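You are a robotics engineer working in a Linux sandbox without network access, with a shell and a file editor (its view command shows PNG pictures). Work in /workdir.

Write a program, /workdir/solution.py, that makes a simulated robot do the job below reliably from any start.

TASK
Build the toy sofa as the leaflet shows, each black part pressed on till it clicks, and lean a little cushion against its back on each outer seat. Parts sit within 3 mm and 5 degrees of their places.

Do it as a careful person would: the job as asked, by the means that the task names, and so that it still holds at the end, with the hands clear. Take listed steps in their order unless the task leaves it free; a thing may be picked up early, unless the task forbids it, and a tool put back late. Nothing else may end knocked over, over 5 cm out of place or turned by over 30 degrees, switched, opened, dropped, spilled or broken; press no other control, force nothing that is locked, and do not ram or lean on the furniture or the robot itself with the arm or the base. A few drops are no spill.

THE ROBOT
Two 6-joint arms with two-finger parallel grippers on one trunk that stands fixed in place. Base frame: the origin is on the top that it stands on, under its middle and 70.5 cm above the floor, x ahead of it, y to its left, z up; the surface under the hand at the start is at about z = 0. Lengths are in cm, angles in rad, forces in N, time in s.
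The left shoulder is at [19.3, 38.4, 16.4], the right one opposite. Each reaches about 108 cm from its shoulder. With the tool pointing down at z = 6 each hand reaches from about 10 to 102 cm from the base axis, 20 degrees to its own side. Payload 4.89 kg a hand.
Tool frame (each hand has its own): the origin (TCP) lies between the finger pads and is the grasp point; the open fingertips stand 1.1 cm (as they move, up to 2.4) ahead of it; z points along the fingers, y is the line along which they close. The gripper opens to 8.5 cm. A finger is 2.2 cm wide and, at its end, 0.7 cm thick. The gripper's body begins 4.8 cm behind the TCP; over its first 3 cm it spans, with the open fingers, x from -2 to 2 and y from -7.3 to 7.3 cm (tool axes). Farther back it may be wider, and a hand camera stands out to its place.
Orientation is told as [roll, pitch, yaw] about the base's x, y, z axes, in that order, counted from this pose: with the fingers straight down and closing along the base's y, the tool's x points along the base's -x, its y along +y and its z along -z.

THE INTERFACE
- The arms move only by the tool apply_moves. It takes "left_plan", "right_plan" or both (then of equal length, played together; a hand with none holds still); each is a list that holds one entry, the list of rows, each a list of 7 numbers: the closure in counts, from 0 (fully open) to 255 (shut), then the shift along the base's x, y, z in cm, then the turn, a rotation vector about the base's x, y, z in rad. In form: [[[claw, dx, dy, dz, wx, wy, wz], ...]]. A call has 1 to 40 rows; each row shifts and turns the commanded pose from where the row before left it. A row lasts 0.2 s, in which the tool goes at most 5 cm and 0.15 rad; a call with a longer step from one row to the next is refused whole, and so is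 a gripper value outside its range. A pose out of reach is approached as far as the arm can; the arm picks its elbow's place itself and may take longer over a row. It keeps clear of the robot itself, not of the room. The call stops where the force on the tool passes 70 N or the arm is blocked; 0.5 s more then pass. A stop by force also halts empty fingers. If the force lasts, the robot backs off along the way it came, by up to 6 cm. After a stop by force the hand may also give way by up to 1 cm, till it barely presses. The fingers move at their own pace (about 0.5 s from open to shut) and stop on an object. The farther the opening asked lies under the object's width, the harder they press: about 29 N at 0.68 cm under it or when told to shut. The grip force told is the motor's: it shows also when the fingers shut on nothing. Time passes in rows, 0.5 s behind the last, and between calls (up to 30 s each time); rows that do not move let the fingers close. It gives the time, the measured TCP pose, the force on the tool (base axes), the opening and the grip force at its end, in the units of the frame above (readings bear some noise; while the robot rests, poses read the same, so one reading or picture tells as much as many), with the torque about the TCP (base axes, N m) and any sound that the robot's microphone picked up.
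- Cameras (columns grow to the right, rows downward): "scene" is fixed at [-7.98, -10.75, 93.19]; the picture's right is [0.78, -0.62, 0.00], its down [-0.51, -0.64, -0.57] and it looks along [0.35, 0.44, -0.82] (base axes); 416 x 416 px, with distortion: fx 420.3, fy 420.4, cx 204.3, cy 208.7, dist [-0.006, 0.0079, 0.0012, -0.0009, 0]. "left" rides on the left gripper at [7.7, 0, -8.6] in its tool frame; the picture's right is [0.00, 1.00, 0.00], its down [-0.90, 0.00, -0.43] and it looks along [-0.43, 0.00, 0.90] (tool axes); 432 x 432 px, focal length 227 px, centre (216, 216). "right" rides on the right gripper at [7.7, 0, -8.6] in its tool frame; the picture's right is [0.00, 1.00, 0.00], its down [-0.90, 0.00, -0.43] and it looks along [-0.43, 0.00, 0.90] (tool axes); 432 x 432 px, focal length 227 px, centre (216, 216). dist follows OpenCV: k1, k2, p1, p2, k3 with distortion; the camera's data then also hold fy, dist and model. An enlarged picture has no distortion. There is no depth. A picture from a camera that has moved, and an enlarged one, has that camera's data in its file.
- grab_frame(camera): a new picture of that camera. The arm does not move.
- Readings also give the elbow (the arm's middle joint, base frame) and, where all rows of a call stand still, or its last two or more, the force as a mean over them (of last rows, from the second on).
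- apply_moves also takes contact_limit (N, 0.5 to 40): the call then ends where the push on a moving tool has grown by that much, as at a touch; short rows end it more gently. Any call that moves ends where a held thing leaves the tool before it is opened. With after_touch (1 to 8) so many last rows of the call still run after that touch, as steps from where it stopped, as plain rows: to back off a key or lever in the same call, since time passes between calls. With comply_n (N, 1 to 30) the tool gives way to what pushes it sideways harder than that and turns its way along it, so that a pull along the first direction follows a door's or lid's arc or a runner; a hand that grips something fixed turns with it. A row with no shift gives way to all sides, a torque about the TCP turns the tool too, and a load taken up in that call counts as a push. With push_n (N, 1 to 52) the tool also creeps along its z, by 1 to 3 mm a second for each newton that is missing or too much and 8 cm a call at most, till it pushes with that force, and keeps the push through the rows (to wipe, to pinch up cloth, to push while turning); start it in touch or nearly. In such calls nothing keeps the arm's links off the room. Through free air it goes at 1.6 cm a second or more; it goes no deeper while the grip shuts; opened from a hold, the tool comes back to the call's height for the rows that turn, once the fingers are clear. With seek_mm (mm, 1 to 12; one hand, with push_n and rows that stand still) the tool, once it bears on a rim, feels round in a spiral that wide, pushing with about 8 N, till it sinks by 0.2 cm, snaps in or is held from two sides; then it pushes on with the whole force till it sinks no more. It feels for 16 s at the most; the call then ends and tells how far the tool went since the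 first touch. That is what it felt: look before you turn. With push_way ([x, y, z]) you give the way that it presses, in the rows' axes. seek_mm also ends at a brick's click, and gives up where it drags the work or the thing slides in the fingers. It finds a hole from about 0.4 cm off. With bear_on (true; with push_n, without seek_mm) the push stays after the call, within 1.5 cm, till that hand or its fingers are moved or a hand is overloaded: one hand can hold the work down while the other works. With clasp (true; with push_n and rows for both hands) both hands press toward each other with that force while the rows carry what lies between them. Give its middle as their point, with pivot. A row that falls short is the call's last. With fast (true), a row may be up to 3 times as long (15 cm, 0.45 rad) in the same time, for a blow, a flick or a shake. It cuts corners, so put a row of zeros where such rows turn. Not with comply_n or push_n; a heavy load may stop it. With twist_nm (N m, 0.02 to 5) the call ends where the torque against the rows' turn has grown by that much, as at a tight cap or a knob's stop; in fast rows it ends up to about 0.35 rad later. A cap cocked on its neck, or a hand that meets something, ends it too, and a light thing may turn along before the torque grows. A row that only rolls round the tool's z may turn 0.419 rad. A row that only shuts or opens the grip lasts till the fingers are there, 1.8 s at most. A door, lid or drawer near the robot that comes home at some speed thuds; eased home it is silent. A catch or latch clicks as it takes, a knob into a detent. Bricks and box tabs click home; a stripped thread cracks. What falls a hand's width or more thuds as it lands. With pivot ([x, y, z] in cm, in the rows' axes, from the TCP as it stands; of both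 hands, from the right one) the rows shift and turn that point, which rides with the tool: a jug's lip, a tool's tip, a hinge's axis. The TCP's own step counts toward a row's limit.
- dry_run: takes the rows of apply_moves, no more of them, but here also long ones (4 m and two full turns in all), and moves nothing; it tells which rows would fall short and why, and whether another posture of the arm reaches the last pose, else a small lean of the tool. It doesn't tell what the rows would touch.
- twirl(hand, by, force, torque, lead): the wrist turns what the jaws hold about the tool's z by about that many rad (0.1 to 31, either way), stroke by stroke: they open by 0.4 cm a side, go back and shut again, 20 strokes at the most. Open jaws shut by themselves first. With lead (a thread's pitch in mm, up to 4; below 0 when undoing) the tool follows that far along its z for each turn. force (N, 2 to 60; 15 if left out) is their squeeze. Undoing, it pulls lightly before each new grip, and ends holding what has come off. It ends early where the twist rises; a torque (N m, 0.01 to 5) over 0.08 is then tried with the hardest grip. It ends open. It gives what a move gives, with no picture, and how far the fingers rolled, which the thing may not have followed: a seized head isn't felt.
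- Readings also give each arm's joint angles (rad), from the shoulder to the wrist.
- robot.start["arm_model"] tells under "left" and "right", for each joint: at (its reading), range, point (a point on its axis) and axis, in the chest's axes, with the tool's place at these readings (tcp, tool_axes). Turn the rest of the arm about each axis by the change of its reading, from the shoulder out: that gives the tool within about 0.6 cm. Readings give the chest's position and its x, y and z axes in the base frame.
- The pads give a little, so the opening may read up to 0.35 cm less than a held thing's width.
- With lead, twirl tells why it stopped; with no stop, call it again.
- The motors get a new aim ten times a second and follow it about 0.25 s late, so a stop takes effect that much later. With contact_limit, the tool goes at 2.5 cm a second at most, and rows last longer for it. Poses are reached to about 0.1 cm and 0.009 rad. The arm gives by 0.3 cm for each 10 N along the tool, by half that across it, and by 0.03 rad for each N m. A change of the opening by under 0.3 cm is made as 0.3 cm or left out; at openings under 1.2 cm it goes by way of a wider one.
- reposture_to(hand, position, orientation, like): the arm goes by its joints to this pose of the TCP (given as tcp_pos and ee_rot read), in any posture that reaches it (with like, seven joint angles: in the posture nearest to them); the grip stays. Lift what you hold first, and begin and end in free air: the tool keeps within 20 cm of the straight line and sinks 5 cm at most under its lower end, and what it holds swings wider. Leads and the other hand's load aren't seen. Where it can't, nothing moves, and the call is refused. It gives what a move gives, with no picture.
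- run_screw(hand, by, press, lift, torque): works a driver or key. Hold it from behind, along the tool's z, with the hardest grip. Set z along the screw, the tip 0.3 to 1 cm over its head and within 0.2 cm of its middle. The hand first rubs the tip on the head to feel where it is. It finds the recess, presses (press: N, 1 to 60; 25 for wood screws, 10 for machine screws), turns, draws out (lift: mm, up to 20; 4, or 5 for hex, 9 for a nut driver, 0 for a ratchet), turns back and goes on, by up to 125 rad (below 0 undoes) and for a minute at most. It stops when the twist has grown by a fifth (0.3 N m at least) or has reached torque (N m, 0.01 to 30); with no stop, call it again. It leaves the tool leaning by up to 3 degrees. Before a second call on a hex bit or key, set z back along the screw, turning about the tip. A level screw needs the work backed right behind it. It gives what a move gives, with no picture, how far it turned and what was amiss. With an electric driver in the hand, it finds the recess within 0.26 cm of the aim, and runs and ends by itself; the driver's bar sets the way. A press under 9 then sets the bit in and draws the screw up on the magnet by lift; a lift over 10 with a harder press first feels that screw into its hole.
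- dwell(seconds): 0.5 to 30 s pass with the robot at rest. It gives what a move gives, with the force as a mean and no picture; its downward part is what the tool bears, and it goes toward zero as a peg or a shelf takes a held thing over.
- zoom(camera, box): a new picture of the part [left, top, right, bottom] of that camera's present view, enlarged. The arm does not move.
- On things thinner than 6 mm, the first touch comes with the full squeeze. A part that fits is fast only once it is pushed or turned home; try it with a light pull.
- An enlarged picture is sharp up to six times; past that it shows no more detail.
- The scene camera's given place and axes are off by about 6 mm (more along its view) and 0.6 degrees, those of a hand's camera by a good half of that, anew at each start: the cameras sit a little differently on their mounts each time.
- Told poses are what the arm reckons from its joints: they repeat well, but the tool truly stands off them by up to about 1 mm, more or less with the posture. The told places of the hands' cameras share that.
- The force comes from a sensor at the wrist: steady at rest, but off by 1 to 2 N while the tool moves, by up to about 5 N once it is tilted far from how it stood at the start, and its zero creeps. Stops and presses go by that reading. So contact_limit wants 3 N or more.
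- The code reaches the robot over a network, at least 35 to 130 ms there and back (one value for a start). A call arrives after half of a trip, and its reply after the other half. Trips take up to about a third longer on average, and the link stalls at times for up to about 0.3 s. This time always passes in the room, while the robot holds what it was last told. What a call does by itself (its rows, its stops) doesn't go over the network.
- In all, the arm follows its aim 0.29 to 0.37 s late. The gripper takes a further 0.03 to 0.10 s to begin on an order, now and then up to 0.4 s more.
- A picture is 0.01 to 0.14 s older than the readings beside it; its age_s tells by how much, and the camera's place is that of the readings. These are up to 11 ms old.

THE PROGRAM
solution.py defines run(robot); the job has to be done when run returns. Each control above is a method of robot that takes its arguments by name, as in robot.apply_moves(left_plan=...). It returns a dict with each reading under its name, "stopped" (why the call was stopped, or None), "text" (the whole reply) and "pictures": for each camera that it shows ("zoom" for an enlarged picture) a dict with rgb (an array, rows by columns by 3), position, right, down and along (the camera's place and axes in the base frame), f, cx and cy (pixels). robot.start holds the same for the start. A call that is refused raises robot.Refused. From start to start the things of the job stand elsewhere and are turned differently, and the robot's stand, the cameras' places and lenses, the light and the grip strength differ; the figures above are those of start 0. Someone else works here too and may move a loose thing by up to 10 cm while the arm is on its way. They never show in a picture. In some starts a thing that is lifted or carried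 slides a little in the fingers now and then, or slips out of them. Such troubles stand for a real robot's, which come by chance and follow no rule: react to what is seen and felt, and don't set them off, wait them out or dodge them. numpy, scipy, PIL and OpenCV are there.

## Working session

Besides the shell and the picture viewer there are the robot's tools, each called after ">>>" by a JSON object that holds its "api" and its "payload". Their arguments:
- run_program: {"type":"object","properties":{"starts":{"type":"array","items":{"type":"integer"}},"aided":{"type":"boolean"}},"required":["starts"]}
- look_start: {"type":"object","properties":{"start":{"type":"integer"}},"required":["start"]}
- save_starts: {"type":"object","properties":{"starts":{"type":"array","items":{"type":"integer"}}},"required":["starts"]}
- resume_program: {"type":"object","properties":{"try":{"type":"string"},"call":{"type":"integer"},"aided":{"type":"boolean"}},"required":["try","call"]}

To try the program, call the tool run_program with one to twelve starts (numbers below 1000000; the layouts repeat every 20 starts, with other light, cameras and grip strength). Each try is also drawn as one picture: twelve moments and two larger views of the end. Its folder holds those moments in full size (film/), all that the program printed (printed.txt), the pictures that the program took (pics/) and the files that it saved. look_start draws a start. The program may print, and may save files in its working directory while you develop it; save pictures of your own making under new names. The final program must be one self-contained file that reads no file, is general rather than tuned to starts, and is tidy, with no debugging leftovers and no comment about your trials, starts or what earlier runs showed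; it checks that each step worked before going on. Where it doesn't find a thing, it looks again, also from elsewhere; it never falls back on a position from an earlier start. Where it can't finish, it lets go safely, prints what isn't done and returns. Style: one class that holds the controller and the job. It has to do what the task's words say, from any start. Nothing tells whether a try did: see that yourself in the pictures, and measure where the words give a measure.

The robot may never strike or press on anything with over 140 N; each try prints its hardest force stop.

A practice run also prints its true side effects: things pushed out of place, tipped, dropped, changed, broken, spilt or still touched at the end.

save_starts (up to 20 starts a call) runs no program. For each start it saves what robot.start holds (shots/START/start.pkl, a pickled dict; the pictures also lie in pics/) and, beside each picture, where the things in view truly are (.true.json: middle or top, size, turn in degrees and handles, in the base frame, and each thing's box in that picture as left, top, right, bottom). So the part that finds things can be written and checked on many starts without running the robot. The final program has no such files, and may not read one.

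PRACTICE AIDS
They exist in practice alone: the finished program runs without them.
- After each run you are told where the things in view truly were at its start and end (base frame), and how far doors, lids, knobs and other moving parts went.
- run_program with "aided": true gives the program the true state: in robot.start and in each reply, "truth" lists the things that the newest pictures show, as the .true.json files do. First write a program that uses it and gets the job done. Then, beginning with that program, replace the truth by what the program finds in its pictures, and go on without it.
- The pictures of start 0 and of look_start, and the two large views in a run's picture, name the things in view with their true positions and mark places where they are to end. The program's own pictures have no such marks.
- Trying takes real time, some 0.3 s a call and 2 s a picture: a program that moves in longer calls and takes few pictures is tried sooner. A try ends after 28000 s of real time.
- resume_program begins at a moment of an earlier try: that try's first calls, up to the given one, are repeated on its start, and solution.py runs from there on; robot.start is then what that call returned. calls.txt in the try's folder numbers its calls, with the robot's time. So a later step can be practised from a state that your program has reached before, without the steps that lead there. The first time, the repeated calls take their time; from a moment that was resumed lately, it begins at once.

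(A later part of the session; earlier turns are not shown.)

```bash
cd /workdir && sed -n 400,860p solution.py
```

```text
    image = np.log(smooth + 6)
    view = Record(hand=hand, tool=tool, f=data["f"], centre=np.array([data["cx"], data["cy"]]) - 0.5,
                  told=pose(data["position"], np.stack([data["right"], data["down"], data["along"]], 1)),
                  grain=np.median(np.linalg.norm(smooth[::4, 3:] - smooth[::4, :-3], axis=2)))
    remount(view, mount)
    y, tip = opening / 2, tip_reach(opening)
    pad = (0, y + 0.4, tip - 1.9) + CORNERS * (1.25, 0.55, 2.05)
    knuckle = (0, y + 0.8, tip - 2.4) + CORNERS * (0.9, 0.8, 1.9)
    outer = np.vstack([(0, y + 1.7, tip - 4.7) + CORNERS * (1.6, 1.8, 1.3), (0, 5.5, -8) + CORNERS * (1.6, 1.8, 1)])
    inner = np.vstack([(0, y + 0.75, tip - 5) + CORNERS * (2.1, 0.85, 0.9), (0, 1.6, -8) + CORNERS * (2.1, 0.8, 0.5)])
    shapes = [carry(tool, shape * (1, side, 1)) for side in (-1, 1)
              for shape in (pad, knuckle, outer, inner, (0, 2, -6.5) + CORNERS * (2.1, 2, 1.7))]
    hidden = np.zeros(image.shape[:2], np.uint8)
    for points in shapes + [ball[:3] + ball[3] * SPHERE_POINTS for ball in spheres]:
        points = points[(points - view.pose[:3, 3]) @ view.pose[:3, 2] > 0.5]
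        if len(points) > 2:
            cv2.fillConvexPoly(hidden, cv2.convexHull(project(view, points).clip(-2e4, 2e4).astype(np.int32)), 1)
    image[hidden > 0] = np.nan
    view.image = image
    shown = image[::6, ::6][hidden[::6, ::6] == 0].reshape(-1, 3)
    warmth = shown[:, 0] - shown[:, 2]
    view.table = np.median(shown[warmth >= np.median(warmth)], 0) if len(shown) else np.zeros(3)
    return view


def colours(view, points):
    """Log colours at points; NaN where they are not in sight."""
    pixels = project(view, points).astype(np.float32)
    flat = pixels.reshape(len(pixels), -1, 2)
    found = [cv2.remap(view.image, flat[k:k + 30000], None, cv2.INTER_LINEAR, borderValue=(np.nan,) * 3)
             for k in range(0, len(flat), 30000)]
    return np.vstack(found).reshape(*pixels.shape[:-1], 3)


def skin_outline(skin, eye, count=44):
    rays, sight = skin - eye, unit(skin.mean(0) - eye)
    across = unit(np.cross(sight, np.eye(3)[np.abs(sight).argmin()]))
    flat = rays @ np.c_[across, np.cross(sight, across)] / (rays @ sight)[:, None]
    order = cv2.convexHull(flat.astype(np.float32), returnPoints=False)[:, 0]
    order = np.r_[order, order[0]]
    lengths = np.r_[0, np.cumsum(np.linalg.norm(np.diff(flat[order], axis=0), axis=1))]
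    stations = (np.arange(count) + 0.5) / count * lengths[-1]
    points = np.stack([np.interp(stations, lengths, skin[order, k]) for k in range(3)], 1)
    ways = np.diff(skin[order], axis=0)[np.searchsorted(lengths, stations) - 1]
    return points, unit(np.cross(ways, points - eye)), np.ones(count)


def outline(kind, place, eye):
    """Points of a thing's outline as seen from the eye, and for each the way outward and how much it counts."""
    if kind.skin is not None:
        return skin_outline(carry(place, kind.skin), eye)
    toward = unit(carry(inverse(place), eye) - kind.seeds)
    across = toward - (toward * kind.ways).sum(1, keepdims=True) * kind.ways
    share = kind.finish.grazing / (np.linalg.norm(across, axis=1, keepdims=True) + 1e-9)
    across = unit(across)
    normals = share * across + np.sqrt(np.maximum(1 - share ** 2, 0)) * np.cross(kind.ways, across)
    seen = (share[:, 0] < 1) & (normals * kind.signs >= 0).all(1)
    on_corner = kind.signs.all(1, keepdims=True)
    outward = np.where(on_corner, normals - kind.finish.grazing * toward, np.cross(kind.ways, toward))
    worth = np.where((toward * kind.signs).max(1) < 2 * kind.finish.grazing, 0.2, 1.0)
    return carry(place, (kind.seeds + kind.radius * normals)[seen]), unit(outward[seen]) @ place[:3, :3].T, worth[seen]


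def in_line_with(eye, points, bodies, behind=True):
    """Which lines of sight pass through one of the bodies, (kind, pose) each, before the points or also behind them."""
    hit = np.zeros(len(points), bool)
    for kind, place in bodies:
        origin, rays = carry(inverse(place), eye), (points - eye) @ place[:3, :3] + 1e-9
        near, far = (-kind.half - origin) / rays, (kind.half - origin) / rays
        hit |= np.minimum(near, far).max(1) < np.maximum(near, far).min(1).clip(None, np.inf if behind else 0.99)
    return hit


def bodies_of(things):
    return [(kind, thing.pose @ seat) for thing in things for kind, seat in members(thing) if kind.finish is not WOOD]


def visible_edges(thing, place, eye, others=(), details=False):
    """For each member of a thing at this place: its finish, and the edges that no other part hides or adjoins."""
    bodies = [(kind, place @ seat) for kind, seat in members(thing)]
    edges = []
    for body in bodies:
        kind, at = body
        points, outward, worth = outline(kind, at, eye)
        if details and kind.lines is not None:
            marks = carry(at, kind.lines[0])
            points, worth = np.vstack([points, marks]), np.r_[worth, np.ones(len(marks))]
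            outward = np.vstack([outward, unit(np.cross(kind.lines[1] @ at[:3, :3].T, eye - marks))])
        rest = [other for other in bodies if other is not body and other[0].finish is not WOOD] + list(others)
        adjoined = in_line_with(eye, points - 0.2 * outward, rest) | in_line_with(eye, points + 0.2 * outward, rest)
        edges.append((kind.finish, points[~adjoined], outward[~adjoined], worth[~adjoined]))
        if kind.finish is CREAM and adjoined.any():
            before = adjoined & ~in_line_with(eye, points + 0.2 * outward, rest, behind=False)
            before &= ~in_line_with(eye, points - 0.2 * outward, rest, behind=False)
            edges.append((CREAM_ON_BLACK, points[before], outward[before], worth[before]))
        if details and kind.seams is not None and unit(eye - at[:3, 3]) @ at[:3, 2] > 0.4:
            points, ways = carry(at, kind.seams[0]), kind.seams[1] @ at[:3, :3].T
            clear = ~in_line_with(eye, points, rest, behind=False)
            edges.append((SEAM, points[clear], unit(np.cross(ways, eye - points))[clear], np.ones(clear.sum())))
    return [edge for edge in edges if len(edge[1])]


# ---------------------------------------------------------------- finding things

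def contrast(finish, step):
    """From about -0.3 to 1: how much a step in colour, outward, looks like the outline of this finish."""
    cues = step @ finish.cues.T.astype(np.float32)
    gaudy = np.abs(step[..., 0] - step[..., 2]) + 2 * np.abs(step[..., 1] - 0.65 * step[..., 0] - 0.35 * step[..., 2])
    return np.clip(np.minimum(np.minimum(cues[..., 0], cues[..., 1]), 4.6 - 4 * gaudy), -0.3, 1)


def sweep(thing, views, spots, yaws, others=(), probe=None):
    """Tries a thing's outline at the spots (x, y), turned by the yaws; gives the peaks as (score, pose), best first."""
    found = []
    tiles = np.floor(spots / 9) @ [1, 1000]
    for tile in np.unique(tiles):
        here = spots[tiles == tile]
        middle = np.r_[here.mean(0), 0]
        shifts = (np.c_[here, np.zeros(len(here))] - middle).astype(np.float32)[:, None]
        around = middle + thing.pose[2, 3] * UP + ring(0, thing.kind.half.max())[0]
        sight = [np.isfinite(colours(view, around)[:, 0]).mean() * unit(view.pose[:3, 3] - middle)[2] ** 2
                 for view in views]
        chosen = [views[k] for k in np.argsort(sight)[::-1][:3] if sight[k] > 0.1]
        places, scores = [], []
        for yaw in yaws if chosen else ():
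            place = flat_pose(*middle, yaw) @ pose(thing.pose[2, 3] * UP, thing.pose[:3, :3])
            total, count, most = np.zeros(len(here)), np.zeros(len(here)), 1
            for view in chosen:
                edges = visible_edges(thing, place, view.pose[:3, 3], others)
                wide = probe or max(0.3, 2.6 * np.linalg.norm(view.pose[:3, 3] - middle) / view.f)
                most = max(most, sum(worth[::2].sum() for *_, worth in edges))
                for finish, points, outward, worth in edges:
                    steps = (-0.22, 0.35, -0.8) if thing.kind.rim else (-wide, wide)
                    inner, *outer = (colours(view, (points + step * outward)[::2].astype(np.float32) + shifts)
                                     for step in steps)
                    values = np.min([contrast(finish, colour - inner) for colour in outer], 0)
                    total += np.nan_to_num(values) @ worth[::2]
                    count += np.isfinite(values) @ worth[::2]
            places.append(place)
            scores.append(total / np.maximum(count, 0.8 * most))
        scores = np.reshape(scores, (-1, len(here)))
        for _ in range(3):
            if scores.max(initial=0) > 0:
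                turn, spot = np.unravel_index(scores.argmax(), scores.shape)
                found.append((scores[turn, spot], shifted(places[turn], shifts[spot, 0])))
                scores[:, np.linalg.norm(here - here[spot], axis=1) < 3] = 0
    return sorted(found, key=lambda entry: -entry[0])


def grid(low, high, step):
    return np.stack(np.meshgrid(*(np.arange(a, b, step) for a, b in zip(low, high))), -1).reshape(-1, 2)


def likeness(finish, views, points):
    """How much the points have the colour of this finish, as a mean over the views that show them."""
    values = np.array([contrast(finish, view.table - colours(view, points)) for view in views])
    return np.nansum(values, 0) / np.maximum(np.isfinite(values).sum(0), 1)


def shown(views, points):
    return np.any([np.isfinite(colours(view, points)[..., 0]) for view in views], 0)


def find_parts(views, spots, kinds, others=(), floor=0.0):
    """Candidates for loose parts of these kinds at the spots."""
    found = []
    for kind in kinds:
        for axis in PARTS[kind.name].axes:
            thing = make_thing(kind, shifted(resting(kind, axis), floor * UP))
            length, width = sorted(np.delete(kind.half, axis))[::-1]
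            level = thing.pose[2, 3] + (kind.half[axis] - 0.3) * (kind.finish is BLACK)
            points = np.c_[spots, np.full(len(spots), level)]
            for offsets in (np.zeros((1, 3)), ring(0, max(width - 0.7, 0.1), 6)[0]):
                if len(points):
                    points = points[likeness(kind.finish, views, points[:, None] + offsets).mean(1) > kind.finish.alike]
            yaws = np.arange(0, np.pi / 2 if length == width else np.pi, min(0.5 / length, 0.2))
            peaks = sweep(thing, views, points[:, :2], yaws, others)
            found += [make_thing(kind, place, score) for score, place in peaks]
    return found


def rank(thing):
    """A candidate's score, raised for a large part, since a small one also fits into its end."""
    penalty = PARTS[thing.kind.name].axes.get(np.abs(thing.pose[2, :3]).argmax(), 0)
    return thing.score + 0.015 * thing.kind.half.sum() - penalty


def overlap(a, b):
    """Whether two parts would fill the same room."""
    return any(box_distance(carry(p.pose, box_spheres(p.kind.half, 0.6)[:, :3]), [(q.pose, q.kind.half)]).min() < 0
               for p, q in ((a, b), (b, a)))


# ---------------------------------------------------------------- measuring things

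def find_edges(view, finish, points, outward, reach):
    """For each point the offset of the likeliest edge within reach, and a weight that is 0 where there is none."""
    eye = view.pose[:3, 3]
    pixel = np.linalg.norm(points - eye, axis=1).mean() / view.f
    step = max(pixel / 2, reach / 30, 0.035 * (finish is SEAM))
    offsets = np.arange(-np.ceil(reach / step) - 3, np.ceil(reach / step) + 4) * step
    along = unit(np.cross(outward, eye - points))[:, None] * max(pixel, 0.04 if finish is WOOD else 0.08)
    lines = points[:, None] + offsets[:, None] * outward[:, None]
    profile = sum(colours(view, lines + k * along) for k in (-1, 0, 1)) / 3
    rise = profile[:, 4:] - profile[:, :-4]
    if finish is SEAM:
        rise = profile[:, 2:-2] - np.maximum(profile[:, 4:], profile[:, :-4])
    slope = np.linalg.norm(rise, axis=2) if finish.edge is None else rise @ finish.edge
    seen = np.isfinite(slope[:, slope.shape[1] // 2])
    slope = np.nan_to_num(slope)
    before, peak, after, offsets = slope[:, :-2], slope[:, 1:-1], slope[:, 2:], offsets[3:-3]
    merit = peak * (peak >= before) * (peak > after) * np.exp(-(offsets / (reach + step)) ** 2)
    row, best = np.arange(len(points)), merit.argmax(1)
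    before, peak, after = before[row, best], peak[row, best], after[row, best]
    fine = np.clip(0.5 * (after - before) / np.maximum(2 * peak - before - after, 1e-6), -0.5, 0.5)
    noise = view.grain * np.exp(-profile[row, best + 3].mean(1)) * (2 if finish.edge is None else 1)
    weight = np.clip(peak / 0.12, 0, 1) * (merit.max(1) > np.maximum(noise, 0.025)) * min(1.0, 0.035 / pixel)
    return offsets[best] + step * fine, weight * seen, seen, pixel


def fit(thing, views, slack, others=(), reach=0.6, axes=None, mount=None, rounds=1):
    """Fits a thing's edges to the views, and a given camera mount with it.

    slack says how far the pose may be off: three shifts and three turns along `axes` (the base's if None).
    The edges are sought at full reach for so many rounds, and then ever closer.
    Gives the pose, the count of the edges in sight and the share of them that agree with it.
    """
    place, axes = thing.pose, np.eye(3) if axes is None else axes
    stiffness = 1 / np.r_[slack, [0.4] * 3 + [0.012] * 3 if mount is not None else [1e-6] * 6] ** 2
    moved = np.r_[np.zeros(6), np.zeros(6) if mount is None else mount]
    for span in [reach] * rounds + [reach * 0.6, reach * 0.35, 0.15, 0.12]:
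        rows, misses, weights, limits, in_sight = [np.zeros((0, 12))], [[]], [[]], [[]], [[]]
        for view in views:
            eye, tool_axes = view.pose[:3, 3], view.tool[:3, :3]
            for finish, points, outward, worth in visible_edges(thing, place, eye, others, details=True):
                miss, weight, seen, pixel = find_edges(view, finish, points, outward, span)
                rows.append(np.hstack([outward @ axes, np.cross(points - place[:3, 3], outward) @ axes,
                                       -outward @ tool_axes, -np.cross(points - eye, outward) @ tool_axes]))
                misses.append(miss)
                weights.append(weight * worth)
                limits.append(np.full(len(miss), max(span / 4, pixel * 0.6)))
                in_sight.append(worth * (weight > 0.4 if finish is SEAM else seen))
        rows, misses, weights, limits = np.vstack(rows), np.hstack(misses), np.hstack(weights), np.hstack(limits)
        change = np.zeros(12)
        for _ in range(6):
            trust = weights / (1 + ((misses - rows @ change) / limits) ** 2) / (3 * limits) ** 2
            information = rows.T @ (rows * trust[:, None]) + np.diag(stiffness)
            change = np.linalg.solve(information, rows.T @ (trust * misses) - stiffness * moved)
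        moved += change
        place = pose(place[:3, 3] + axes @ change[:3], spin(axes @ change[3:6]) @ place[:3, :3])
        if mount is not None:
            mount[:] = moved[6:]
            for view in views:
                remount(view, mount)
    agreeing, in_sight = (np.abs(misses - rows @ change) < 2.5 * limits) & (weights > 0), np.hstack(in_sight)
    return Record(pose=place, count=in_sight.sum(), share=in_sight @ agreeing / max(in_sight.sum(), 20))


def levelled(place):
    """The pose turned by the least angle that sets one of its axes upright, and that angle."""
    axis = np.abs(place[2, :3]).argmax()
    turn = np.cross(place[:3, axis] * np.sign(place[2, axis]), UP)
    angle = np.arcsin(min(np.linalg.norm(turn), 1))
    return pose(place[:3, 3], spin(unit(turn) * angle) @ place[:3, :3]), angle


def best_fit(kind, starts, views, slack, others, reach):
    """Of the fits from these poses, the one whose edges and colours agree best with the views, and its score."""
    results = [fit(make_thing(kind, start), views, slack, others, reach) for start in starts]
    for result in results:
        peaks = sweep(make_thing(kind, result.pose), views, result.pose[None, :2, 3], [0.0], others)
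        result.score = (result.share + (peaks[0][0] if peaks else 0)) / 2
    return max(results, key=lambda result: result.score)


def leaning(kind, flat):
    """Poses in which a part that seems to lie flat might be propped on a rim or on another part."""
    for axis, angle in itertools.product(np.argsort(np.abs(flat[2, :3]))[:2], (0.0, 0.3, -0.3, 0.6, -0.6)):
        turn = spin(flat[:3, axis] * angle) @ flat[:3, :3]
        rise = height_of(kind, turn) - height_of(kind, flat[:3, :3])
        yield pose(flat[:3, 3] + min(rise, 1.5) * UP, turn)


def settle(thing, views, others, floor_under, all_round=False):
    """Measures a loose part and scores it anew. Unless it plainly leans, it lies flat at about the floor's level.

    With views from all round, steep leans are tried as well.
    """
    kind, first = thing.kind, levelled(thing.pose)[0]
    if all_round:
        free = best_fit(kind, leaning(kind, first), views, (1, 1, 1, 0.3, 0.3, 0.2), others, 0.8)
    else:
        free = best_fit(kind, [first], views, (1, 1, 0.5, 0.1, 0.1, 0.2), others, 0.6)
    (flat, lean), (floor, doubt) = levelled(free.pose), floor_under(first[:3, 3])
    starts = [pose((*place[:2, 3], floor + height_of(kind, place[:3, :3])), place[:3, :3]) for place in (flat, first)]
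    lying = best_fit(kind, starts, views, (0.5, 0.5, doubt, 1e-3, 1e-3, 0.1), others, 0.4)
    foot = carry(free.pose, np.sign(free.pose[2, :3]) * (kind.radius - kind.half)) - kind.radius * UP
    margin = 0.5 if all_round else 1.0
    odd = (free.share > lying.share + 0.12 * margin and free.score > lying.score
           and (lean > 0.12 or free.pose[2, 3] > starts[0][2, 3] + 0.7 * margin)
           and foot[2] > np.subtract(*floor_under(foot)) - 0.2)
    thing.pose, thing.score = (free.pose, free.score - 0.1) if odd else (lying.pose, lying.score)
    if kind is SEAT:
        thing.score += 0.5 * (1 - thing.score) * np.clip(right_way_up(thing, views, others)[1] - 0.2, 0, 1)


def own_turns(kind, loosely=0.0):
    """The quarter turns that leave a part's box as it is."""
    return [turn for turn in QUARTER_TURNS if np.abs(np.abs(turn) @ kind.half - kind.half).max() <= loosely]


def marks_shown(kind, place, view, others):
    """Up to 1: how plainly the view shows the pale seam on the part's top or the holes in its underside."""
    eye = view.pose[:3, 3]
    facing = unit(eye - place[:3, 3]) @ place[:3, 2]
    if facing > 0.25 and kind.seams is not None:
        points, ways = kind.seams
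        offsets = np.linspace(-0.45, 0.45, 19)
        across = carry(place, points[:, None] + offsets[:, None] * np.cross(ways, UP)[:, None])
        tone = colours(view, across) @ BLACK.edge
        ridge = (tone[:, 4:-4] - np.maximum(tone[:, :-8], tone[:, 8:])).max(1)
        return np.mean(np.nan_to_num(np.clip((ridge - 0.08) / 0.2, 0, 1)) * ~in_line_with(eye, across[:, 9], others))
    if facing < -0.25 and kind.holes:
        depths = []
        for x, y, radius in kind.holes:
            centres = np.array([x, y, -kind.half[2]]) + np.vstack([[0, 0, 0], ring(0, 0.2, 6)[0]])
            probes = np.vstack([[0, 0, 0], ring(0, radius + 0.25, 8)[0]])
            brightness = colours(view, carry(place, centres[:, None] + probes))
            depths.append((np.sort(brightness[:, 1:, 0], 1)[:, 1] - brightness[:, 0, 0]).max())
        return np.nan_to_num(np.clip((np.array(depths) - 0.2) / 0.25, -0.3, 1)).mean()
    return 0.0


def right_way_up(thing, views, others):
    """The part's pose with its z toward its top, and how plainly the views show that; in doubt it is upright."""
    choices = [thing.pose @ pose(rotation=turn) for turn in own_turns(thing.kind, 0.15)]
    proofs = [sum(marks_shown(thing.kind, place, view, others) for view in views) for place in choices]
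    best = np.argmax([proof + 0.2 * place[2, 2] for proof, place in zip(proofs, choices)])
    return choices[best], proofs[best]

# ---------------------------------------------------------------- grasps and places

PAD_POINTS = np.array(list(itertools.product(np.linspace(-0.88, 0.88, 5), np.arange(0.1, 3.6, 0.2))))
PAD_AREA = 2.2 * 3.6
STEEPEST = 1.06     # the most that the fingers lean
HOVER = 6.5         # how far from a grasp the hand stops to look
LIFT = 4.5
LEG_COST = 1.2      # of taking a part and leaving it once more
BACK_ASIDE = 4.5    # how far from its middle each of two hands holds the back
CUSHION_LEAN = 0.25
PLAY = 0.9          # how much wider than a part the fingers stand when they come and go


@functools.cache
def grasps(name):
    """The ways to hold a part: tool poses in the part's frame, widths, costs, and families that are turned alike."""
    kind = PARTS[name].kind
    asides = np.linspace(-1, 1, 9) if kind is CUSHION else np.array([0, 0.5, -0.5, 1.1, -1.1, 1.7, -1.7])
    tools, widths, costs, families = [], [], [], []
    for family, (axis, sign, step) in enumerate(itertools.product(range(3), (1, -1), range(24))):
        width = 2 * kind.half[axis]
        y = sign * np.eye(3)[axis]
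        z = spin(np.eye(3)[axis] * step * np.pi / 12) @ np.eye(3)[axis - 1]
        x = np.cross(y, z)
        extent = np.abs(z) @ (kind.half - kind.radius) + kind.radius
        depths = np.arange(min(extent - 0.3, 3.6 - extent), 0.7 - extent, -0.2)
        beside = (BACK_ASIDE, -BACK_ASIDE) if kind is BACK and axis == 2 else asides
        for aside, depth in itertools.product(beside, depths if width < FULL_OPENING - PLAY else ()):
            tip = aside * x + depth * z
            pad = tip + PAD_POINTS[:, :1] * x - PAD_POINTS[:, 1:] * z
            touching = pad[(np.abs(pad) < kind.half - 0.55 * kind.radius).all(1)]
            area = len(touching) / len(PAD_POINTS) * PAD_AREA
            if area > (0.7 if kind is CUSHION else 1.2):
                tools.append(pose(tip - tip_reach(width) * z, np.stack([x, y, z], 1)))
                widths.append(width)
                families.append(family)
                costs.append(0.5 * max(3.6 - area, 0) + 0.5 * abs(aside) + 0.1 * np.linalg.norm(touching.mean(0)))
    return Record(tools=np.array(tools), widths=np.array(widths), costs=np.array(costs), families=np.array(families))


def grasp_costs(kind, place, boxes):
    """For each grasp of a part at this place, the cost of leaning and of tight room; inf where no hand fits."""
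    known = grasps(kind.name)
    tools = place @ known.tools
    tilts, slopes, gaps = tilt_of(tools), np.abs(tools[:, 2, 1]), np.full(len(tools), -1.0)
    boxes = [(at, half) for at, half in boxes
             if box_distance(place[:3, 3], [(at, half)]) < 5 + 2 * (at[2, 3] + np.abs(at[2, :3]) @ half)]
    for width in np.unique(known.widths):
        rows = (known.widths == width) & (tilts < STEEPEST) & (slopes < 0.35 + levelled(place)[1])
        if rows.any():
            spheres = np.vstack([hand_spheres(width), hand_spheres(width + PLAY)])
            gaps[rows] = box_gap(moved_spheres(tools[rows], spheres), boxes) - 0.14 * np.sin(2 * tilts[rows])
    return np.where(gaps > 0.07, tilts ** 2 + 12 * slopes + 4 * np.maximum(0.3 - gaps, 0), np.inf)


def cheapest_legs(table, goals):
    """The cheapest chain of legs from the first place to one of the `goals` next places, and its cost.

    The table holds the cost of having the part at each place in each hand by each grasp.
    """
    flat, is_goal = table.reshape(len(table), -1), np.isin(np.arange(len(table)), np.arange(goals) + 1)
    to_go = np.where(is_goal, 0, np.inf)
    for _ in range(3):
        onward = (flat[1:] + to_go[1:, None]).min(0)
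        to_go = np.where(is_goal, 0, (flat + onward).min(1) + LEG_COST)
    legs, here = [], 0
    while 0 < to_go[here] < np.inf:
        way = (flat[here] + onward).argmin()
        there = 1 + (flat[1:, way] + to_go[1:]).argmin()
        legs.append((here, there, *divmod(way, table.shape[2])))
        here = there
    return legs, to_go[0]


def on_frame(kind, x, y, below=0.0):
    """The poses, all alike, in which a part stands on the frame at (x, y), with `below` cm of parts under it."""
    place = pose((x, y, PLATE_TOP + below + kind.half[2]))
    return [place @ pose(rotation=turn) for turn in own_turns(kind) if turn[2, 2] > 0]


def against_back(x, roll=0.0):
    """The poses in which a cushion stands on a seat and leans on the back; rolled, it stands on one corner."""
    turn, seat_top = spin((-CUSHION_LEAN, 0, 0)), PLATE_TOP + 2 * SEAT.half[2]
    _, depth, height = (CUSHION.skin @ turn.T).max(0)
    place = pose((x, 3.5 - BACK.half[1] - depth - 0.15, seat_top + height), turn)
    corner = pose((x + np.sign(roll) * CUSHION.half[0], 0, seat_top))
    place = corner @ pose(rotation=spin((0, roll, 0))) @ inverse(corner) @ place
    return [place @ pose(rotation=turn) for turn in own_turns(CUSHION)]


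# The leaflet's steps: what goes where on the frame. Where no arm gets there, a cushion may be put down askew.
STEPS = [Record(name=name, kind=kind, seats=on_frame(kind, *at), askew=[]) for name, kind, *at in (
    ("left seat", SEAT, 5.8, -0.6), ("right seat", SEAT, -5.8, -0.6), ("middle seat", SEAT, 0, -0.6),
    ("left arm", ARM, 9.95, -1.1), ("right arm", ARM, -9.95, -1.1), ("back", BACK, 0, 3.5),
    ("head roll", ROLL, 0, 3.5, 2 * BACK.half[2]))]
STEPS += [Record(name=name, kind=CUSHION, seats=against_back(x), askew=against_back(x, 0.13) + against_back(x, -0.13))
          for name, x in (("left cushion", 5.8), ("right cushion", -5.8))]

# What may stand round the job's things is not measured: from this far outside them the arms keep this high.
HEADROOM = [(1.2, 7.5), (5.0, 15.0), (30.0, 28.0)]
COMPASS = ring(0, 1, 24)[0][:, :2]
SLACK = 1.2         # how much of their margins the arms give up where there is no other way


class SofaBuilder:
    """Controls the two arms and does the job. A step that fails raises RuntimeError and is tried anew."""

    def __init__(self, robot):
        self.robot = robot
        self.now = dict(robot.start)
        self.heard = ""
        self.opening = {hand: FULL_OPENING for hand in HANDS}   # as last asked for
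        self.mount = {hand: np.zeros(6) for hand in HANDS}      # each camera's error on its mount
        self.held = None                                        # the part in a hand, with that hand and its width
        self.slack = 0.0                                        # how much of the arms' margins is given up
        self.mishaps = 0                                        # how many tries in a row have failed
        self.bumps = {hand: [] for hand in HANDS}               # postures in which an arm was blocked
        self.tried = {hand: [] for hand in HANDS}               # tool poses planned so far for the present step
        self.hunches = []                                       # what looked a little like a loose part
        self.frame, self.trays, self.loose = None, [], []
        self.zone, self.left_end = np.zeros(len(COMPASS)), -SHOULDER[1]
```

```bash
cd /workdir && sed -n 860,1330p solution.py
```

```text
        self.zone, self.left_end = np.zeros(len(COMPASS)), -SHOULDER[1]

    # ------------------------------------------------------------ readings and plain moves

    def tool(self, hand):
        turn = Rotation.from_euler("xyz", self.now[hand + "_ee_rot"]).as_matrix()
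        return pose(self.now[hand + "_tcp_pos"], turn @ FINGERS_DOWN)

    def joints(self, hand):
        return np.delete(self.now[hand + "_joint angles"], 2)

    def width(self, hand):
        return min(self.now[hand + "_grip_width"], FULL_OPENING)

    def rows(self, hand, poses):
        claw = int(round(255 * (1 - self.opening[hand] / FULL_OPENING)))
        return [[claw, *(b[:3, 3] - a[:3, 3]).tolist(), *spin_of(b[:3, :3] @ a[:3, :3].T).tolist()]
                for a, b in zip([self.tool(hand)] + poses, poses)]

    def follow(self, hand, poses, rest=0, **options):
        """Moves the tool through the poses and rests for some rows; gives the reason if the move was stopped."""
        rows = self.rows(hand, poses + (poses[-1:] or [self.tool(hand)]) * rest)
        for first in range(0, len(rows), 40):
            reply = self.robot.apply_moves(**{hand + "_plan": [rows[first:first + 40]]}, **options)
            self.now.update(reply)
            self.heard += str(reply.get("heard") or "")
            if self.held:
                self.held.part.pose = self.tool(self.held.hand) @ self.held.in_tool
            if reply["stopped"]:
                return reply["stopped"]
        return None

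    def move(self, hand, goal, step=1.5, rest=1, **options):
        """A short straight move that has to get through."""
        stopped = self.follow(hand, line(self.tool(hand), goal, step, 0.1), rest, **options)
        if stopped:
            raise RuntimeError(f"the {hand} hand was stopped: {stopped}")

    def set_opening(self, hand, opening):
        self.opening[hand] = float(np.clip(opening, 0, FULL_OPENING))
        self.follow(hand, [], rest=3)

    # ------------------------------------------------------------ keeping clear

    def things(self):
        return ([self.frame] if self.frame else []) + self.trays + self.loose

    def obstacles(self, without=None):
        return [box for thing in self.things() if thing is not without for box in boxes_of(thing)]

    def others(self, thing):
        """The parts that may hide or adjoin a thing in a picture."""
        carried = [self.held.part] if self.held else []
        return bodies_of([other for other in self.things() + carried if other is not thing])

    def mark_zone(self):
        """The zone spans the job's things and the table between them and the robot."""
        parts = [part for entry in PARTS.values() for part in self.candidates(entry.kind)]
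        corners = np.vstack([carry(thing.pose, CORNERS * (thing.kind.half + 3 * (thing.kind.finish is not WOOD)))
                             for thing in [self.frame] + self.trays + parts])[:, :2]
        self.zone = (np.vstack([corners, corners * [0, 1]]) @ COMPASS.T).max(0)

    def room_gap(self, spheres):
        """Gap to what may stand outside the zone: toys, the leaflet ahead, a curtain on the left, and the walls."""
        x, y, z, radius = np.moveaxis(spheres, -1, 0)
        outside = (spheres[..., :2] @ COMPASS.T - self.zone).max(-1)
        gaps = [np.maximum(distance - outside, z - height) for distance, height in HEADROOM]
        gaps += [np.maximum((z - 2 * (x - self.zone[0] - 1)) / np.sqrt(5), z - HEADROOM[-1][1]),
                 np.maximum(self.left_end + 8 - y, 23 - x), self.left_end + 18 - y,
                 max(self.zone[0], 46) + 18 - x, y - SHOULDER[1] + 33]
        return (np.min(gaps, 0) - radius).min(-1)

    def curtain_cost(self, hand, angles):
        """For rows of joint angles: grows as the wrist comes near where the curtain hangs."""
        wrist = arm_shape(hand, angles)[1][:, WRIST_SPHERES:]
        return 0.2 * np.minimum(wrist[..., 0] - 13, wrist[..., 1] + 2 - self.left_end).max(1).clip(0)

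    def body(self, hand, angles=None):
        """The spheres of an arm and its hand."""
        tools, arm = arm_shape(hand, self.joints(hand) if angles is None else angles)
        return np.concatenate([arm, moved_spheres(tools, hand_spheres(self.width(hand)))], 1)[0]

    def clearance(self, hand, angles, opening, boxes, held=None, margin=0.0, other=None):
        """For each row of joint angles, the room that is left; `other` are the other arm's spheres."""
        angles = np.atleast_2d(angles)
        tools, arm = arm_shape(hand, angles)
        gripper = moved_spheres(tools, hand_spheres(opening))
        bulky, sunk = arm + BULK * (0, 0, 0, 1), arm - BULK * (0, 0, 1, 0)
        upper = bulky[:, 3:TRUNK_SPHERES]
        firm = [box_gap(upper[:, :3], boxes), box_gap(bulky[:, TRUNK_SPHERES:], boxes),
                self.left_end + 18 - (upper[..., 1] + upper[..., 3]).max(1)]
        if held:
            part = moved_spheres(tools @ held.in_tool, box_spheres(held.part.kind.half))
            gripper = np.concatenate([gripper, part], 1)
            firm.append(sphere_gap(part, upper))
        every = np.concatenate([arm[:, 3:], gripper], 1)
        other = self.body(other_hand(hand)) if other is None else other
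        spare = [self.room_gap(np.concatenate([sunk[:, TRUNK_SPHERES:], gripper], 1)), sphere_gap(every, other) - 1.8,
                 sphere_gap(every, MAST) - 0.5, sphere_gap(upper, MAST) + 0.2,
                 sphere_gap(np.concatenate([arm[:, -2:], gripper], 1), arm[:, :WRIST_SPHERES]) - 1.3,
                 sphere_gap(arm[:, WRIST_SPHERES + 1:], arm[:, :TRUNK_SPHERES])]
        spare += [10 * np.abs(angles[:, :3] - bump[:3]).max(1) - SLACK for bump in self.bumps[hand]]
        return np.min(firm + [box_gap(gripper, boxes) - margin, np.min(spare, 0) + self.slack], 0)

    def is_clear(self, hand, tools, opening, boxes, **options):
        """Whether the arm reaches all these poses in one posture, with nothing in its way."""
        angles = all_joints(hand, tools)
        return np.ptp(angles, axis=0).max() < 2 and self.clearance(hand, angles, opening, boxes, **options).min() >= 0

    # ------------------------------------------------------------ ways through the air

    def routes(self, hand, start, goal, opening, boxes, held=None, other=None):
        """Free ways from the joint angles `start` to the goal, as lists of tool poses; the plainest first.

        Ways grow from both ends till they meet. Out of a tight place they only lead to more room, and since things
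        may have been moved, they soon climb to a level above them all.
        """
        end = joints_for(hand, goal)
        if end is None:
            return
        ends = arm_shape(hand, np.array([start, end]))[0][:, :3, 3]
        level = max([at[2, 3] + np.abs(at[2, :3]) @ half for at, half in boxes] + [8]) + (6 if held else 3.5)
        other = self.body(other_hand(hand)) if other is None else other

        def room_at(angles):
            tools = arm_shape(hand, angles)[0]
            climbed = (ends[:, 2] + np.linalg.norm(tools[:, None, :2, 3] - ends[:, :2], axis=2)).min(1)
            room = np.minimum(self.clearance(hand, angles, opening, boxes, held, 1.2, other), 0)
            return np.where(tools[:, 2, 3] < np.minimum(climbed - 3 - 10 * self.slack, level), -np.inf, room)

        def grown(tree, station):
            way = min(tree, key=lambda way: np.abs(way[-1] - station).sum())
            angles = swing(hand, way[-1], station)
            for rows in (angles[::5], angles):
                room = room_at(rows)
                if (room < np.maximum.accumulate(room) - 0.2).any():
                    return None
            if room[-1] < room[0] or not np.abs(all_joints(hand, arm_shape(hand, angles)[0]) - angles)[2:].max() < 0.1:
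                return None
            tree.append(np.vstack([way, angles[1:]]))
            return tree[-1]

        trees, rows = ([start[None]], [end[None]]), stations(hand, start, end)
        for station in rows[room_at(rows) >= room_at(np.array([start, end])).min()]:
            first, second = (grown(tree, station) for tree in trees)
            if first is not None and second is not None:
                yield list(arm_shape(hand, np.vstack([first, second[-2::-1]])[2:-1:2])[0]) + [goal]

    def reachable(self, hand, poses):
        """Asks the robot whether it would get through the poses."""
        stride = len(poses) // 39 + 1
        try:
            text = self.robot.dry_run(**{hand + "_plan": [self.rows(hand, poses[::-1][::stride][::-1])]})["text"]
        except self.robot.Refused:
            return False
        return "would fall short" not in text

    def travel(self, hand, goal, then=()):
        """Goes to the goal on a free way; False, without moving, if there is none or `then` is out of reach."""
        held = self.held if self.held and self.held.hand == hand else None
        boxes = self.obstacles() + (boxes_of(self.held.part) if self.held and not held else [])
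        ways = self.routes(hand, self.joints(hand), goal, max(self.width(hand), self.opening[hand]), boxes, held)
        way = next((way for way in itertools.islice(ways, 0, 8, 2) if self.reachable(hand, way + list(then))), None)
        if way is None:
            return False
        stopped = self.follow(hand, way, rest=2)
        if stopped:
            if "blocked" in stopped:
                self.bumps[hand].append(self.joints(hand))
            raise RuntimeError(f"the {hand} hand was stopped on its way: {stopped}")
        return True

    def parking_places(self, hand, points):
        """High tool poses in which an arm leaves the room over the points free, the best first."""
        side = 1 if hand == "left" else -1
        tools = [facing_down(shoulder_of(hand) + (24 * np.cos(angle), 24 * np.sin(angle), 39), angle)
                 for angle in side * np.radians([-60, -45, -20, 10, 35, 60, 90])]
        columns = np.array([[x, y, z, 0] for x, y, _ in np.round(points) for z in (5, 15, 25, 35, 45)])
        boxes, base = self.obstacles(), self.body(other_hand(hand))[:3]
        tools = [tool for tool in tools if self.is_clear(hand, [tool], FULL_OPENING, boxes, other=base)]
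        gaps = [min(sphere_gap(self.body(hand, joints_for(hand, tool))[3:], columns), 25)
                - 0.05 * apart(tool, self.tool(hand))[0] - 50 * self.curtain_cost(hand, joints_for(hand, tool))[0]
                for tool in tools]
        return [tools[k] for k in np.argsort(gaps)[::-1]]

    def park(self, hand, points):
        for tool in self.parking_places(hand, points):
            if apart(tool, self.tool(hand))[0] < 1 or self.travel(hand, tool):
                return

    # ------------------------------------------------------------ looking

    def picture(self, hand, around=None):
        """A picture of a hand's camera, enlarged around the given points."""
        if around is None:
            reply = self.robot.grab_frame(camera=hand)
        else:
            pixels = project(camera_at(self.tool(hand)), around).clip(0, 432)
            half = np.clip(np.ptp(pixels, axis=0).max() / 2 + 8, 36, 215)
            u, v = np.clip((pixels.min(0) + pixels.max(0)) / 2, half, 432 - half)
            reply = self.robot.zoom(camera=hand, box=[float(k) for k in (u - half, v - half, u + half, v + half)])
        self.now.update(reply)
        data = reply["pictures"][hand if around is None else "zoom"]
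        spheres = np.vstack([self.body(other_hand(hand)), self.body(hand)[:WRIST_SPHERES], MAST])
        return make_view(data, hand, self.tool(hand), self.width(hand), self.mount[hand], spheres)

    def look(self, hand, points, distance, slant=(0, 0), like=None):
        """A picture of the points from about this distance, or None if the hand finds no place for that.

        slant is the wished offset of the camera for each cm of its height; like is a wished turn of the tool.
        """
        centre, start = (points.min(0) + points.max(0)) / 2, self.joints(hand)
        held = self.held if self.held and self.held.hand == hand else None
        aims = itertools.product((0.3, 0.42), (0, -0.4, 0.4)) if held else [(aim, 0) for aim in (-0.1, 0.08, 0.25, 0.4)]
        rays = [camera_at(np.eye(4)).pose[:3, :3] @ unit(np.array([aside, -np.tan(aim), 1])) for aim, aside in aims]
        turns = [facing_down(UP, yaw, pitch)[:3, :3]
                 for yaw in np.arange(24) * np.pi / 12 for pitch in (0, -0.25, 0.25, -0.5, 0.5)]
        tools, costs = [], []
        for turn, ray, farther in itertools.product(turns, rays, (1.0, 1.25, 1.55)):
            tools.append(pose(centre - turn @ (ray * distance * farther + CAMERA_PLACE), turn))
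            costs.append(2 * np.linalg.norm(turn @ ray + unit(np.r_[slant, 1.0])) + farther)
        tools = np.array(tools)
        local = (points - tools[:, None, :3, 3]) @ tools[:, :3, :3]
        u, v = project(camera_at(np.eye(4)), local).transpose(2, 0, 1)
        hidden = (np.abs(u - 216) > 210) | (v < 5) | (v > 250)
        if held:
            load = [(held.part.kind, held.in_tool)]
            hidden |= in_line_with(CAMERA_PLACE, local.reshape(-1, 3), load).reshape(u.shape)
        postures = all_joints(hand, tools)
        costs += 2 * hidden.mean(1) + 0.3 * tilt_of(tools) + 0.04 * np.abs(postures - start).sum(1)
        costs += self.curtain_cost(hand, postures)
        if like is not None:
            costs += 0.6 * np.array([apart(tool, like)[1] for tool in tools])
            costs += 0.15 * np.nan_to_num(np.abs(postures - all_joints(hand, like))[:, 5])
        boxes, other, opening = self.obstacles(), self.body(other_hand(hand)), max(self.width(hand), self.opening[hand])
        screens = [(kind, place) for kind, place in self.others(None) if kind is BACK and not held
                   and box_distance(centre, [(place, kind.half)]) > 1.5 and np.ptp(points, axis=0).max() < 15]
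        tries = 0
        best = np.argsort(costs)[:min(500, np.isfinite(costs).sum())]
        for tool, angles in zip(tools[best], postures[best]):
            eye = carry(tool, CAMERA_PLACE)
            sight = np.c_[np.linspace(eye, centre, 14)[2:], np.linspace(0.5, 3.0, 12)]
            robot = np.vstack([other, self.body(hand, angles)[:WRIST_SPHERES], MAST])
            if sphere_gap(sight, robot) < 0 or in_line_with(eye, centre[None], screens)[0]:
                continue
            if self.clearance(hand, angles, opening, boxes, held, 1.5, other)[0] < 0:
                continue
            if self.travel(hand, tool):
                return self.picture(hand, points)
            tries += 1
            if tries == 6:
                break
        return None

    def look_with_any(self, points, distance, slant=(0, 0)):
        """Looks with the hand that suits the place, else with the other one."""
        centre = points.mean(0)
        ease = {hand: abs(np.linalg.norm((centre - shoulder_of(hand))[:2]) - 48) + 0.5 * self.tool(hand)[2, 3]
                for hand in HANDS}
        for hand in [self.held.hand] if self.held else sorted(HANDS, key=ease.get):
            self.park(other_hand(hand), [centre])
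            view = self.look(hand, points, distance, slant)
            if view is not None:
                return view
        return None

    # ------------------------------------------------------------ the frame

    def frame_corners(self):
        return np.vstack([carry(place, CORNERS * (half + 0.8)) for place, half in boxes_of(self.frame)])

    def find_frame(self):
        """Looks over the table from high up till the frame shows; after a mishap a fainter match will do."""
        views = []
        for hand, x, y in (("left", 30, 35), ("right", 32, 12), ("right", 32, -12), ("right", 44, 8),
                           ("left", 40, 30), ("right", 24, 2), ("right", 44, -16)):
            if self.travel(hand, facing_down((x, y, 38), pitch=0.1)):
                views.append(self.picture(hand))
            if len(views) < 3:
                continue
            frame = make_thing(FRAME, resting(FRAME, 2))
            found = sweep(frame, views, grid((12, -25), (52, 62), 0.6), np.arange(44) * np.pi / 44, probe=0.55)
            if found and found[0][0] > (0.8 if len(views) < 6 else 0.7) - 0.04 * self.mishaps:
                self.frame = make_thing(FRAME, found[0][1])
                self.left_end = max(self.left_end, self.frame.pose[1, 3] + 38)
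                self.mark_zone()
                return
        raise RuntimeError("the frame was not found")

    def place_frame(self, views, within):
        """Finds the frame anew, in any turn, within some distance of where it was; whether it showed."""
        centre = self.frame.pose[:2, 3]
        others = self.others(self.frame) if not self.held else bodies_of([self.held.part])
        yaws = np.arange(0, 2 * np.pi if self.frame.riders else np.pi, np.pi / 48)
        found = sweep(self.frame, views, grid(centre - within, centre + within, 0.5), yaws, others, probe=0.45)
        results = []
        for (_, place), turn in itertools.product(found[:2], (0, np.pi)):
            trial = make_thing(FRAME, place @ flat_pose(0, 0, 0, turn))
            trial.riders = self.frame.riders
            results.append(fit(trial, views, (1, 1, 1.5, 0.01, 0.01, 0.1), others, reach=0.8, rounds=4))
        best = max(results, key=lambda result: result.share, default=None)
        if best is None or best.share < 0.6:
            return False
        self.frame.pose = flat_pose(*best.pose[:2, 3], FRAME.level, yaw_of(best.pose))
        return True

    def calibrate(self, hand):
        """Measures how a hand's camera sits on its mount, from pictures of the frame from four sides."""
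        self.park(other_hand(hand), self.frame_corners())
        views, first = [], yaw_of(self.tool(hand) @ pose(rotation=FINGERS_DOWN)) + 0.7 * self.mishaps
        for quarter, distance, end in ((0, 32, 0), (1, 18, 1), (2, 28, 0), (3, 18, -1)):
            yaw = first + quarter * np.pi / 2
            points = carry(self.frame.pose, CORNERS * ((4.5, 5.5, 1) if end else (14, 8, 1)) + (7.5 * end, 0, 0))
            view = self.look(hand, points, distance, -0.3 * np.array([np.cos(yaw), np.sin(yaw)]), facing_down(UP, yaw))
            if view is None:
                continue
            views.append(view)
            if len(views) == 1 and not self.place_frame(views, 3):
                break
            result = fit(self.frame, views, (1, 1, 0.02, 0.002, 0.002, 0.1), reach=0.9, mount=self.mount[hand],
                         rounds=4)
            self.frame.pose = flat_pose(*result.pose[:2, 3], FRAME.level, yaw_of(result.pose))
        shares = [fit(self.frame, [view], [1e-3] * 6, reach=0.2).share for view in views]
        if len(views) < 2 or min(shares) < 0.5:
            self.mount[hand][:] = 0
            raise RuntimeError(f"the {hand} camera's pictures of the frame do not agree")

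    def check_frame(self, view):
        """Measures the frame in a picture; None if too little of it shows, else whether it is about where it was."""
        others = self.others(self.frame)
        result = fit(self.frame, [view], (0.4, 0.4, 0.03, 0.003, 0.003, 0.04), others, reach=0.6)
        if result.count < 45:
            return None
        if result.share > 0.6:
            self.frame.pose = flat_pose(*result.pose[:2, 3], FRAME.level, yaw_of(result.pose))
        return result.share > 0.6

    def measure_frame(self, hand, like=None):
        """Measures where the frame is now; if it has been moved, looks for it."""
        view = self.look(hand, self.frame_corners(), 27, like=like)
        if view is not None and self.check_frame(view):
            return
        for slant in ((0, 0), (-0.3, 0.2), (0.2, -0.3)):
            view = self.look(hand, carry(self.frame.pose, CORNERS * (20, 17, 1)), 42, slant)
            if view is not None and self.place_frame([view], 12):
                self.mark_zone()
                view = self.look(hand, self.frame_corners(), 27, like=like)
                if view is not None and self.check_frame(view):
                    return
        raise RuntimeError("the frame does not show where it was")

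    # ------------------------------------------------------------ loose parts and trays

    def wanted(self, kind):
        """How many parts of a kind should lie loose."""
        return PARTS[kind.name].count - sum(rider.kind is kind for rider, _ in self.frame.riders)

    def candidates(self, kind):
        """The likeliest loose parts of a kind."""
        return sorted((thing for thing in self.loose if thing.kind is kind), key=rank, reverse=True)[:self.wanted(kind)]

    def floor_under(self, position):
        """The level of what a loose part would lie on at this position, and how unsure that is."""
        def covers(place, half):
            return (np.abs(carry(inverse(place), position)) < half)[:2].all()

        if covers(self.frame.pose, FRAME.half):
            on_seat = any(kind is SEAT and covers(place, SEAT.half + 0.5) for kind, place in bodies_of([self.frame]))
            return FRAME.level + PLATE_TOP + (2 * SEAT.half[2] if on_seat else 0.6), 0.6
        if any(covers(tray.pose, tray.kind.half) for tray in self.trays):
            return TRAY_FLOOR, 0.03
        return (0.0, 0.03) if len(self.trays) == 2 else (TRAY_FLOOR, 0.1)

    def take_stock(self, views, centre, reach):
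        """Brings the list of loose parts up to date with what the views show round the centre."""
        spots = grid(centre[:2] - reach, centre[:2] + reach, 0.3)
        spots = spots[shown(views, np.c_[spots, np.full(len(spots), 2.0)])]
        kinds = [entry.kind for entry in PARTS.values() if self.wanted(entry.kind)]
        built = bodies_of([self.frame])
        on_sofa = box_distance(np.c_[spots, np.full(len(spots), FRAME.level)], [(self.frame.pose, FRAME.half)]) < 0
        found = find_parts(views, spots[~on_sofa], kinds, built) + find_parts(views, spots[on_sofa], kinds, built, 3.5)
        found = sorted([thing for thing in found if thing.score > 0.45], key=rank, reverse=True)
        rivals = [[other for other in found[:k] if overlap(thing, other)] for k, thing in enumerate(found)]
        found = [thing for thing, better in zip(found, rivals) if len(better) < 3 and all(
            rank(other) < rank(thing) + 0.2 for other in better)]
        for thing in found:
            settle(thing, views, built, self.floor_under)
        unseen = [thing for thing in self.loose if (np.abs(thing.pose[:2, 3] - centre[:2]) > reach - 0.5).any()
                  or shown(views, carry(thing.pose, CORNERS * thing.kind.half)).mean() < 0.8]
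        self.loose, fixed = [], [make_thing(kind, place) for kind, place in built]
        sure = [thing for thing in found if thing.score > thing.kind.finish.sure]
        for thing in sorted(sure + unseen, key=rank, reverse=True):
            if not any(overlap(thing, other) for other in self.loose + fixed):
                self.loose.append(thing)
        self.hunches = [thing for thing in sorted(found + self.hunches, key=rank, reverse=True)
                        if thing.score > 0.45 and not any(overlap(thing, other) for other in self.loose + fixed)]

    def find_tray(self, kind, views, contents, guess):
        """Finds a tray round the parts that are likely to lie in it; looks again if the views do not show it."""
        before = [tray.pose[:3, 3] for tray in self.trays if tray.kind is kind]
        parts = [thing for part in contents for thing in self.candidates(part)]
        centre = np.median(before or [part.pose[:3, 3] for part in parts] + [guess], 0)
        tray = make_thing(kind, resting(kind, 2))

        def merit(score, place):
            spans = [np.abs(carry(inverse(place) @ part.pose, CORNERS * part.kind.half)).max(0) for part in parts]
            inside = sum((span < kind.half)[:2].all() for span in spans)
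            return score + 0.15 * (inside + sum(np.linalg.norm(place[:3, 3] - old) < 1 for old in before))

        for reach, slant in ((8, None), (13, (0, 0)), (13, (-0.3, 0))):
            if slant is not None:
                view = self.look_with_any(centre + CORNERS * (20, 17, 0), 38, slant)
                views = views + ([view] if view is not None else [])
            spots = grid(centre[:2] - reach, centre[:2] + reach, 0.3)
            found = sweep(tray, views, spots, np.arange(100) * np.pi / 100, self.others(None))
            found = [(score, place) for score, place in found if score > max(0.25, 0.7 * found[0][0])]
            if found:
                place = max(found, key=lambda entry: merit(*entry))[1]
                standing = [thing.pose for thing in self.candidates(CUSHION) if abs(thing.pose[2, 1]) < 0.5]
                rails = sum((inverse(place) @ at)[0, 3] for at in standing) + place[0, 0]
                tray.pose = place @ flat_pose(0, 0, 0, np.pi * (rails < 0))
                self.trays = [other for other in self.trays if other.kind is not kind] + [tray]
                self.left_end = max(self.left_end, carry(tray.pose, CORNERS * kind.half)[:, 1].max())
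                return

    def survey(self):
        """Looks at the table on both sides of the frame."""
        views, centres = [], np.array([[31, -22, 1], [22, 29, 1]]) + self.frame.pose[:3, 3] * (0, 1, 0)
        for centre, reach in zip(centres, ((20, 15), (22, 21))):
            for slant in ((-0.25, 0.15), (0.2, -0.2)):
                view = self.look_with_any(centre + CORNERS * (*reach, 0), 40, slant)
                views += [view] if view is not None else []
            if views:
                self.take_stock(views, centre, np.array(reach) + 4)
        self.find_tray(LONG_TRAY, views, [SEAT, CUSHION], centres[0])
        self.find_tray(WIDE_TRAY, views, [BACK, ROLL], centres[1])
        self.search(np.array([12, self.frame.pose[1, 3] + 20, 0]), [entry.kind for entry in PARTS.values()], views)

    def search(self, near, kinds, views=()):
        """Looks at hunches and then over the table, from a place outward, till no part of these kinds is missing."""
        cells = grid((-7, self.frame.pose[1, 3] - 36), (50, self.left_end + 7), 3)
        cells = np.c_[cells, np.full(len(cells), 2.0)]
        bases = np.array([shoulder_of(hand) for hand in HANDS] + [UP])[:, :2]
        cells = cells[np.linalg.norm(cells[:, None, :2] - bases, axis=2).min(1) > 9]
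        views = list(views)
        for turn in range(16):
            self.mark_zone()
            if views:
                cells = cells[~shown(views, cells[:, None] + ring(0, 4, 6)[0]).all(1)]
            missing = [kind for kind in kinds if len(self.candidates(kind)) < self.wanted(kind)]
            hunches = [thing for thing in self.hunches if any(thing.kind is kind for kind in missing)]
            if hunches and turn % 4 == 1:
                centre, reach, distance = hunches[0].pose[:3, 3], 9, 27
            elif missing and len(cells):
                distances = np.linalg.norm(cells - cells[np.linalg.norm(cells - near, axis=1).argmin()], axis=1)
                centre, reach, distance = cells[distances < 10].mean(0), 15, 36
                cells = cells[distances > 5]
            else:
                return
            view = self.look_with_any(centre + CORNERS * (reach, reach, 0), distance)
            if view is not None:
                views.append(view)
                self.take_stock([view], centre, np.full(2, reach + 2))
            self.hunches = [thing for thing in self.hunches if np.linalg.norm(thing.pose[:3, 3] - centre) > 3]

    def find_top(self, part, views):
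        """Turns a part's pose so that its z points to its top; looks from the sides if that or its lean is unsure."""
        level = [axis for axis in np.argsort(part.kind.half) if abs(part.pose[2, axis]) < 0.7]
        across = unit(part.pose[:2, 2 if 2 in level else level[0]])
        plain = not part.kind.holes or part.kind is BACK and 2 not in level
        odd, others = self.mishaps or part.score < 0.82, self.others(part)
```

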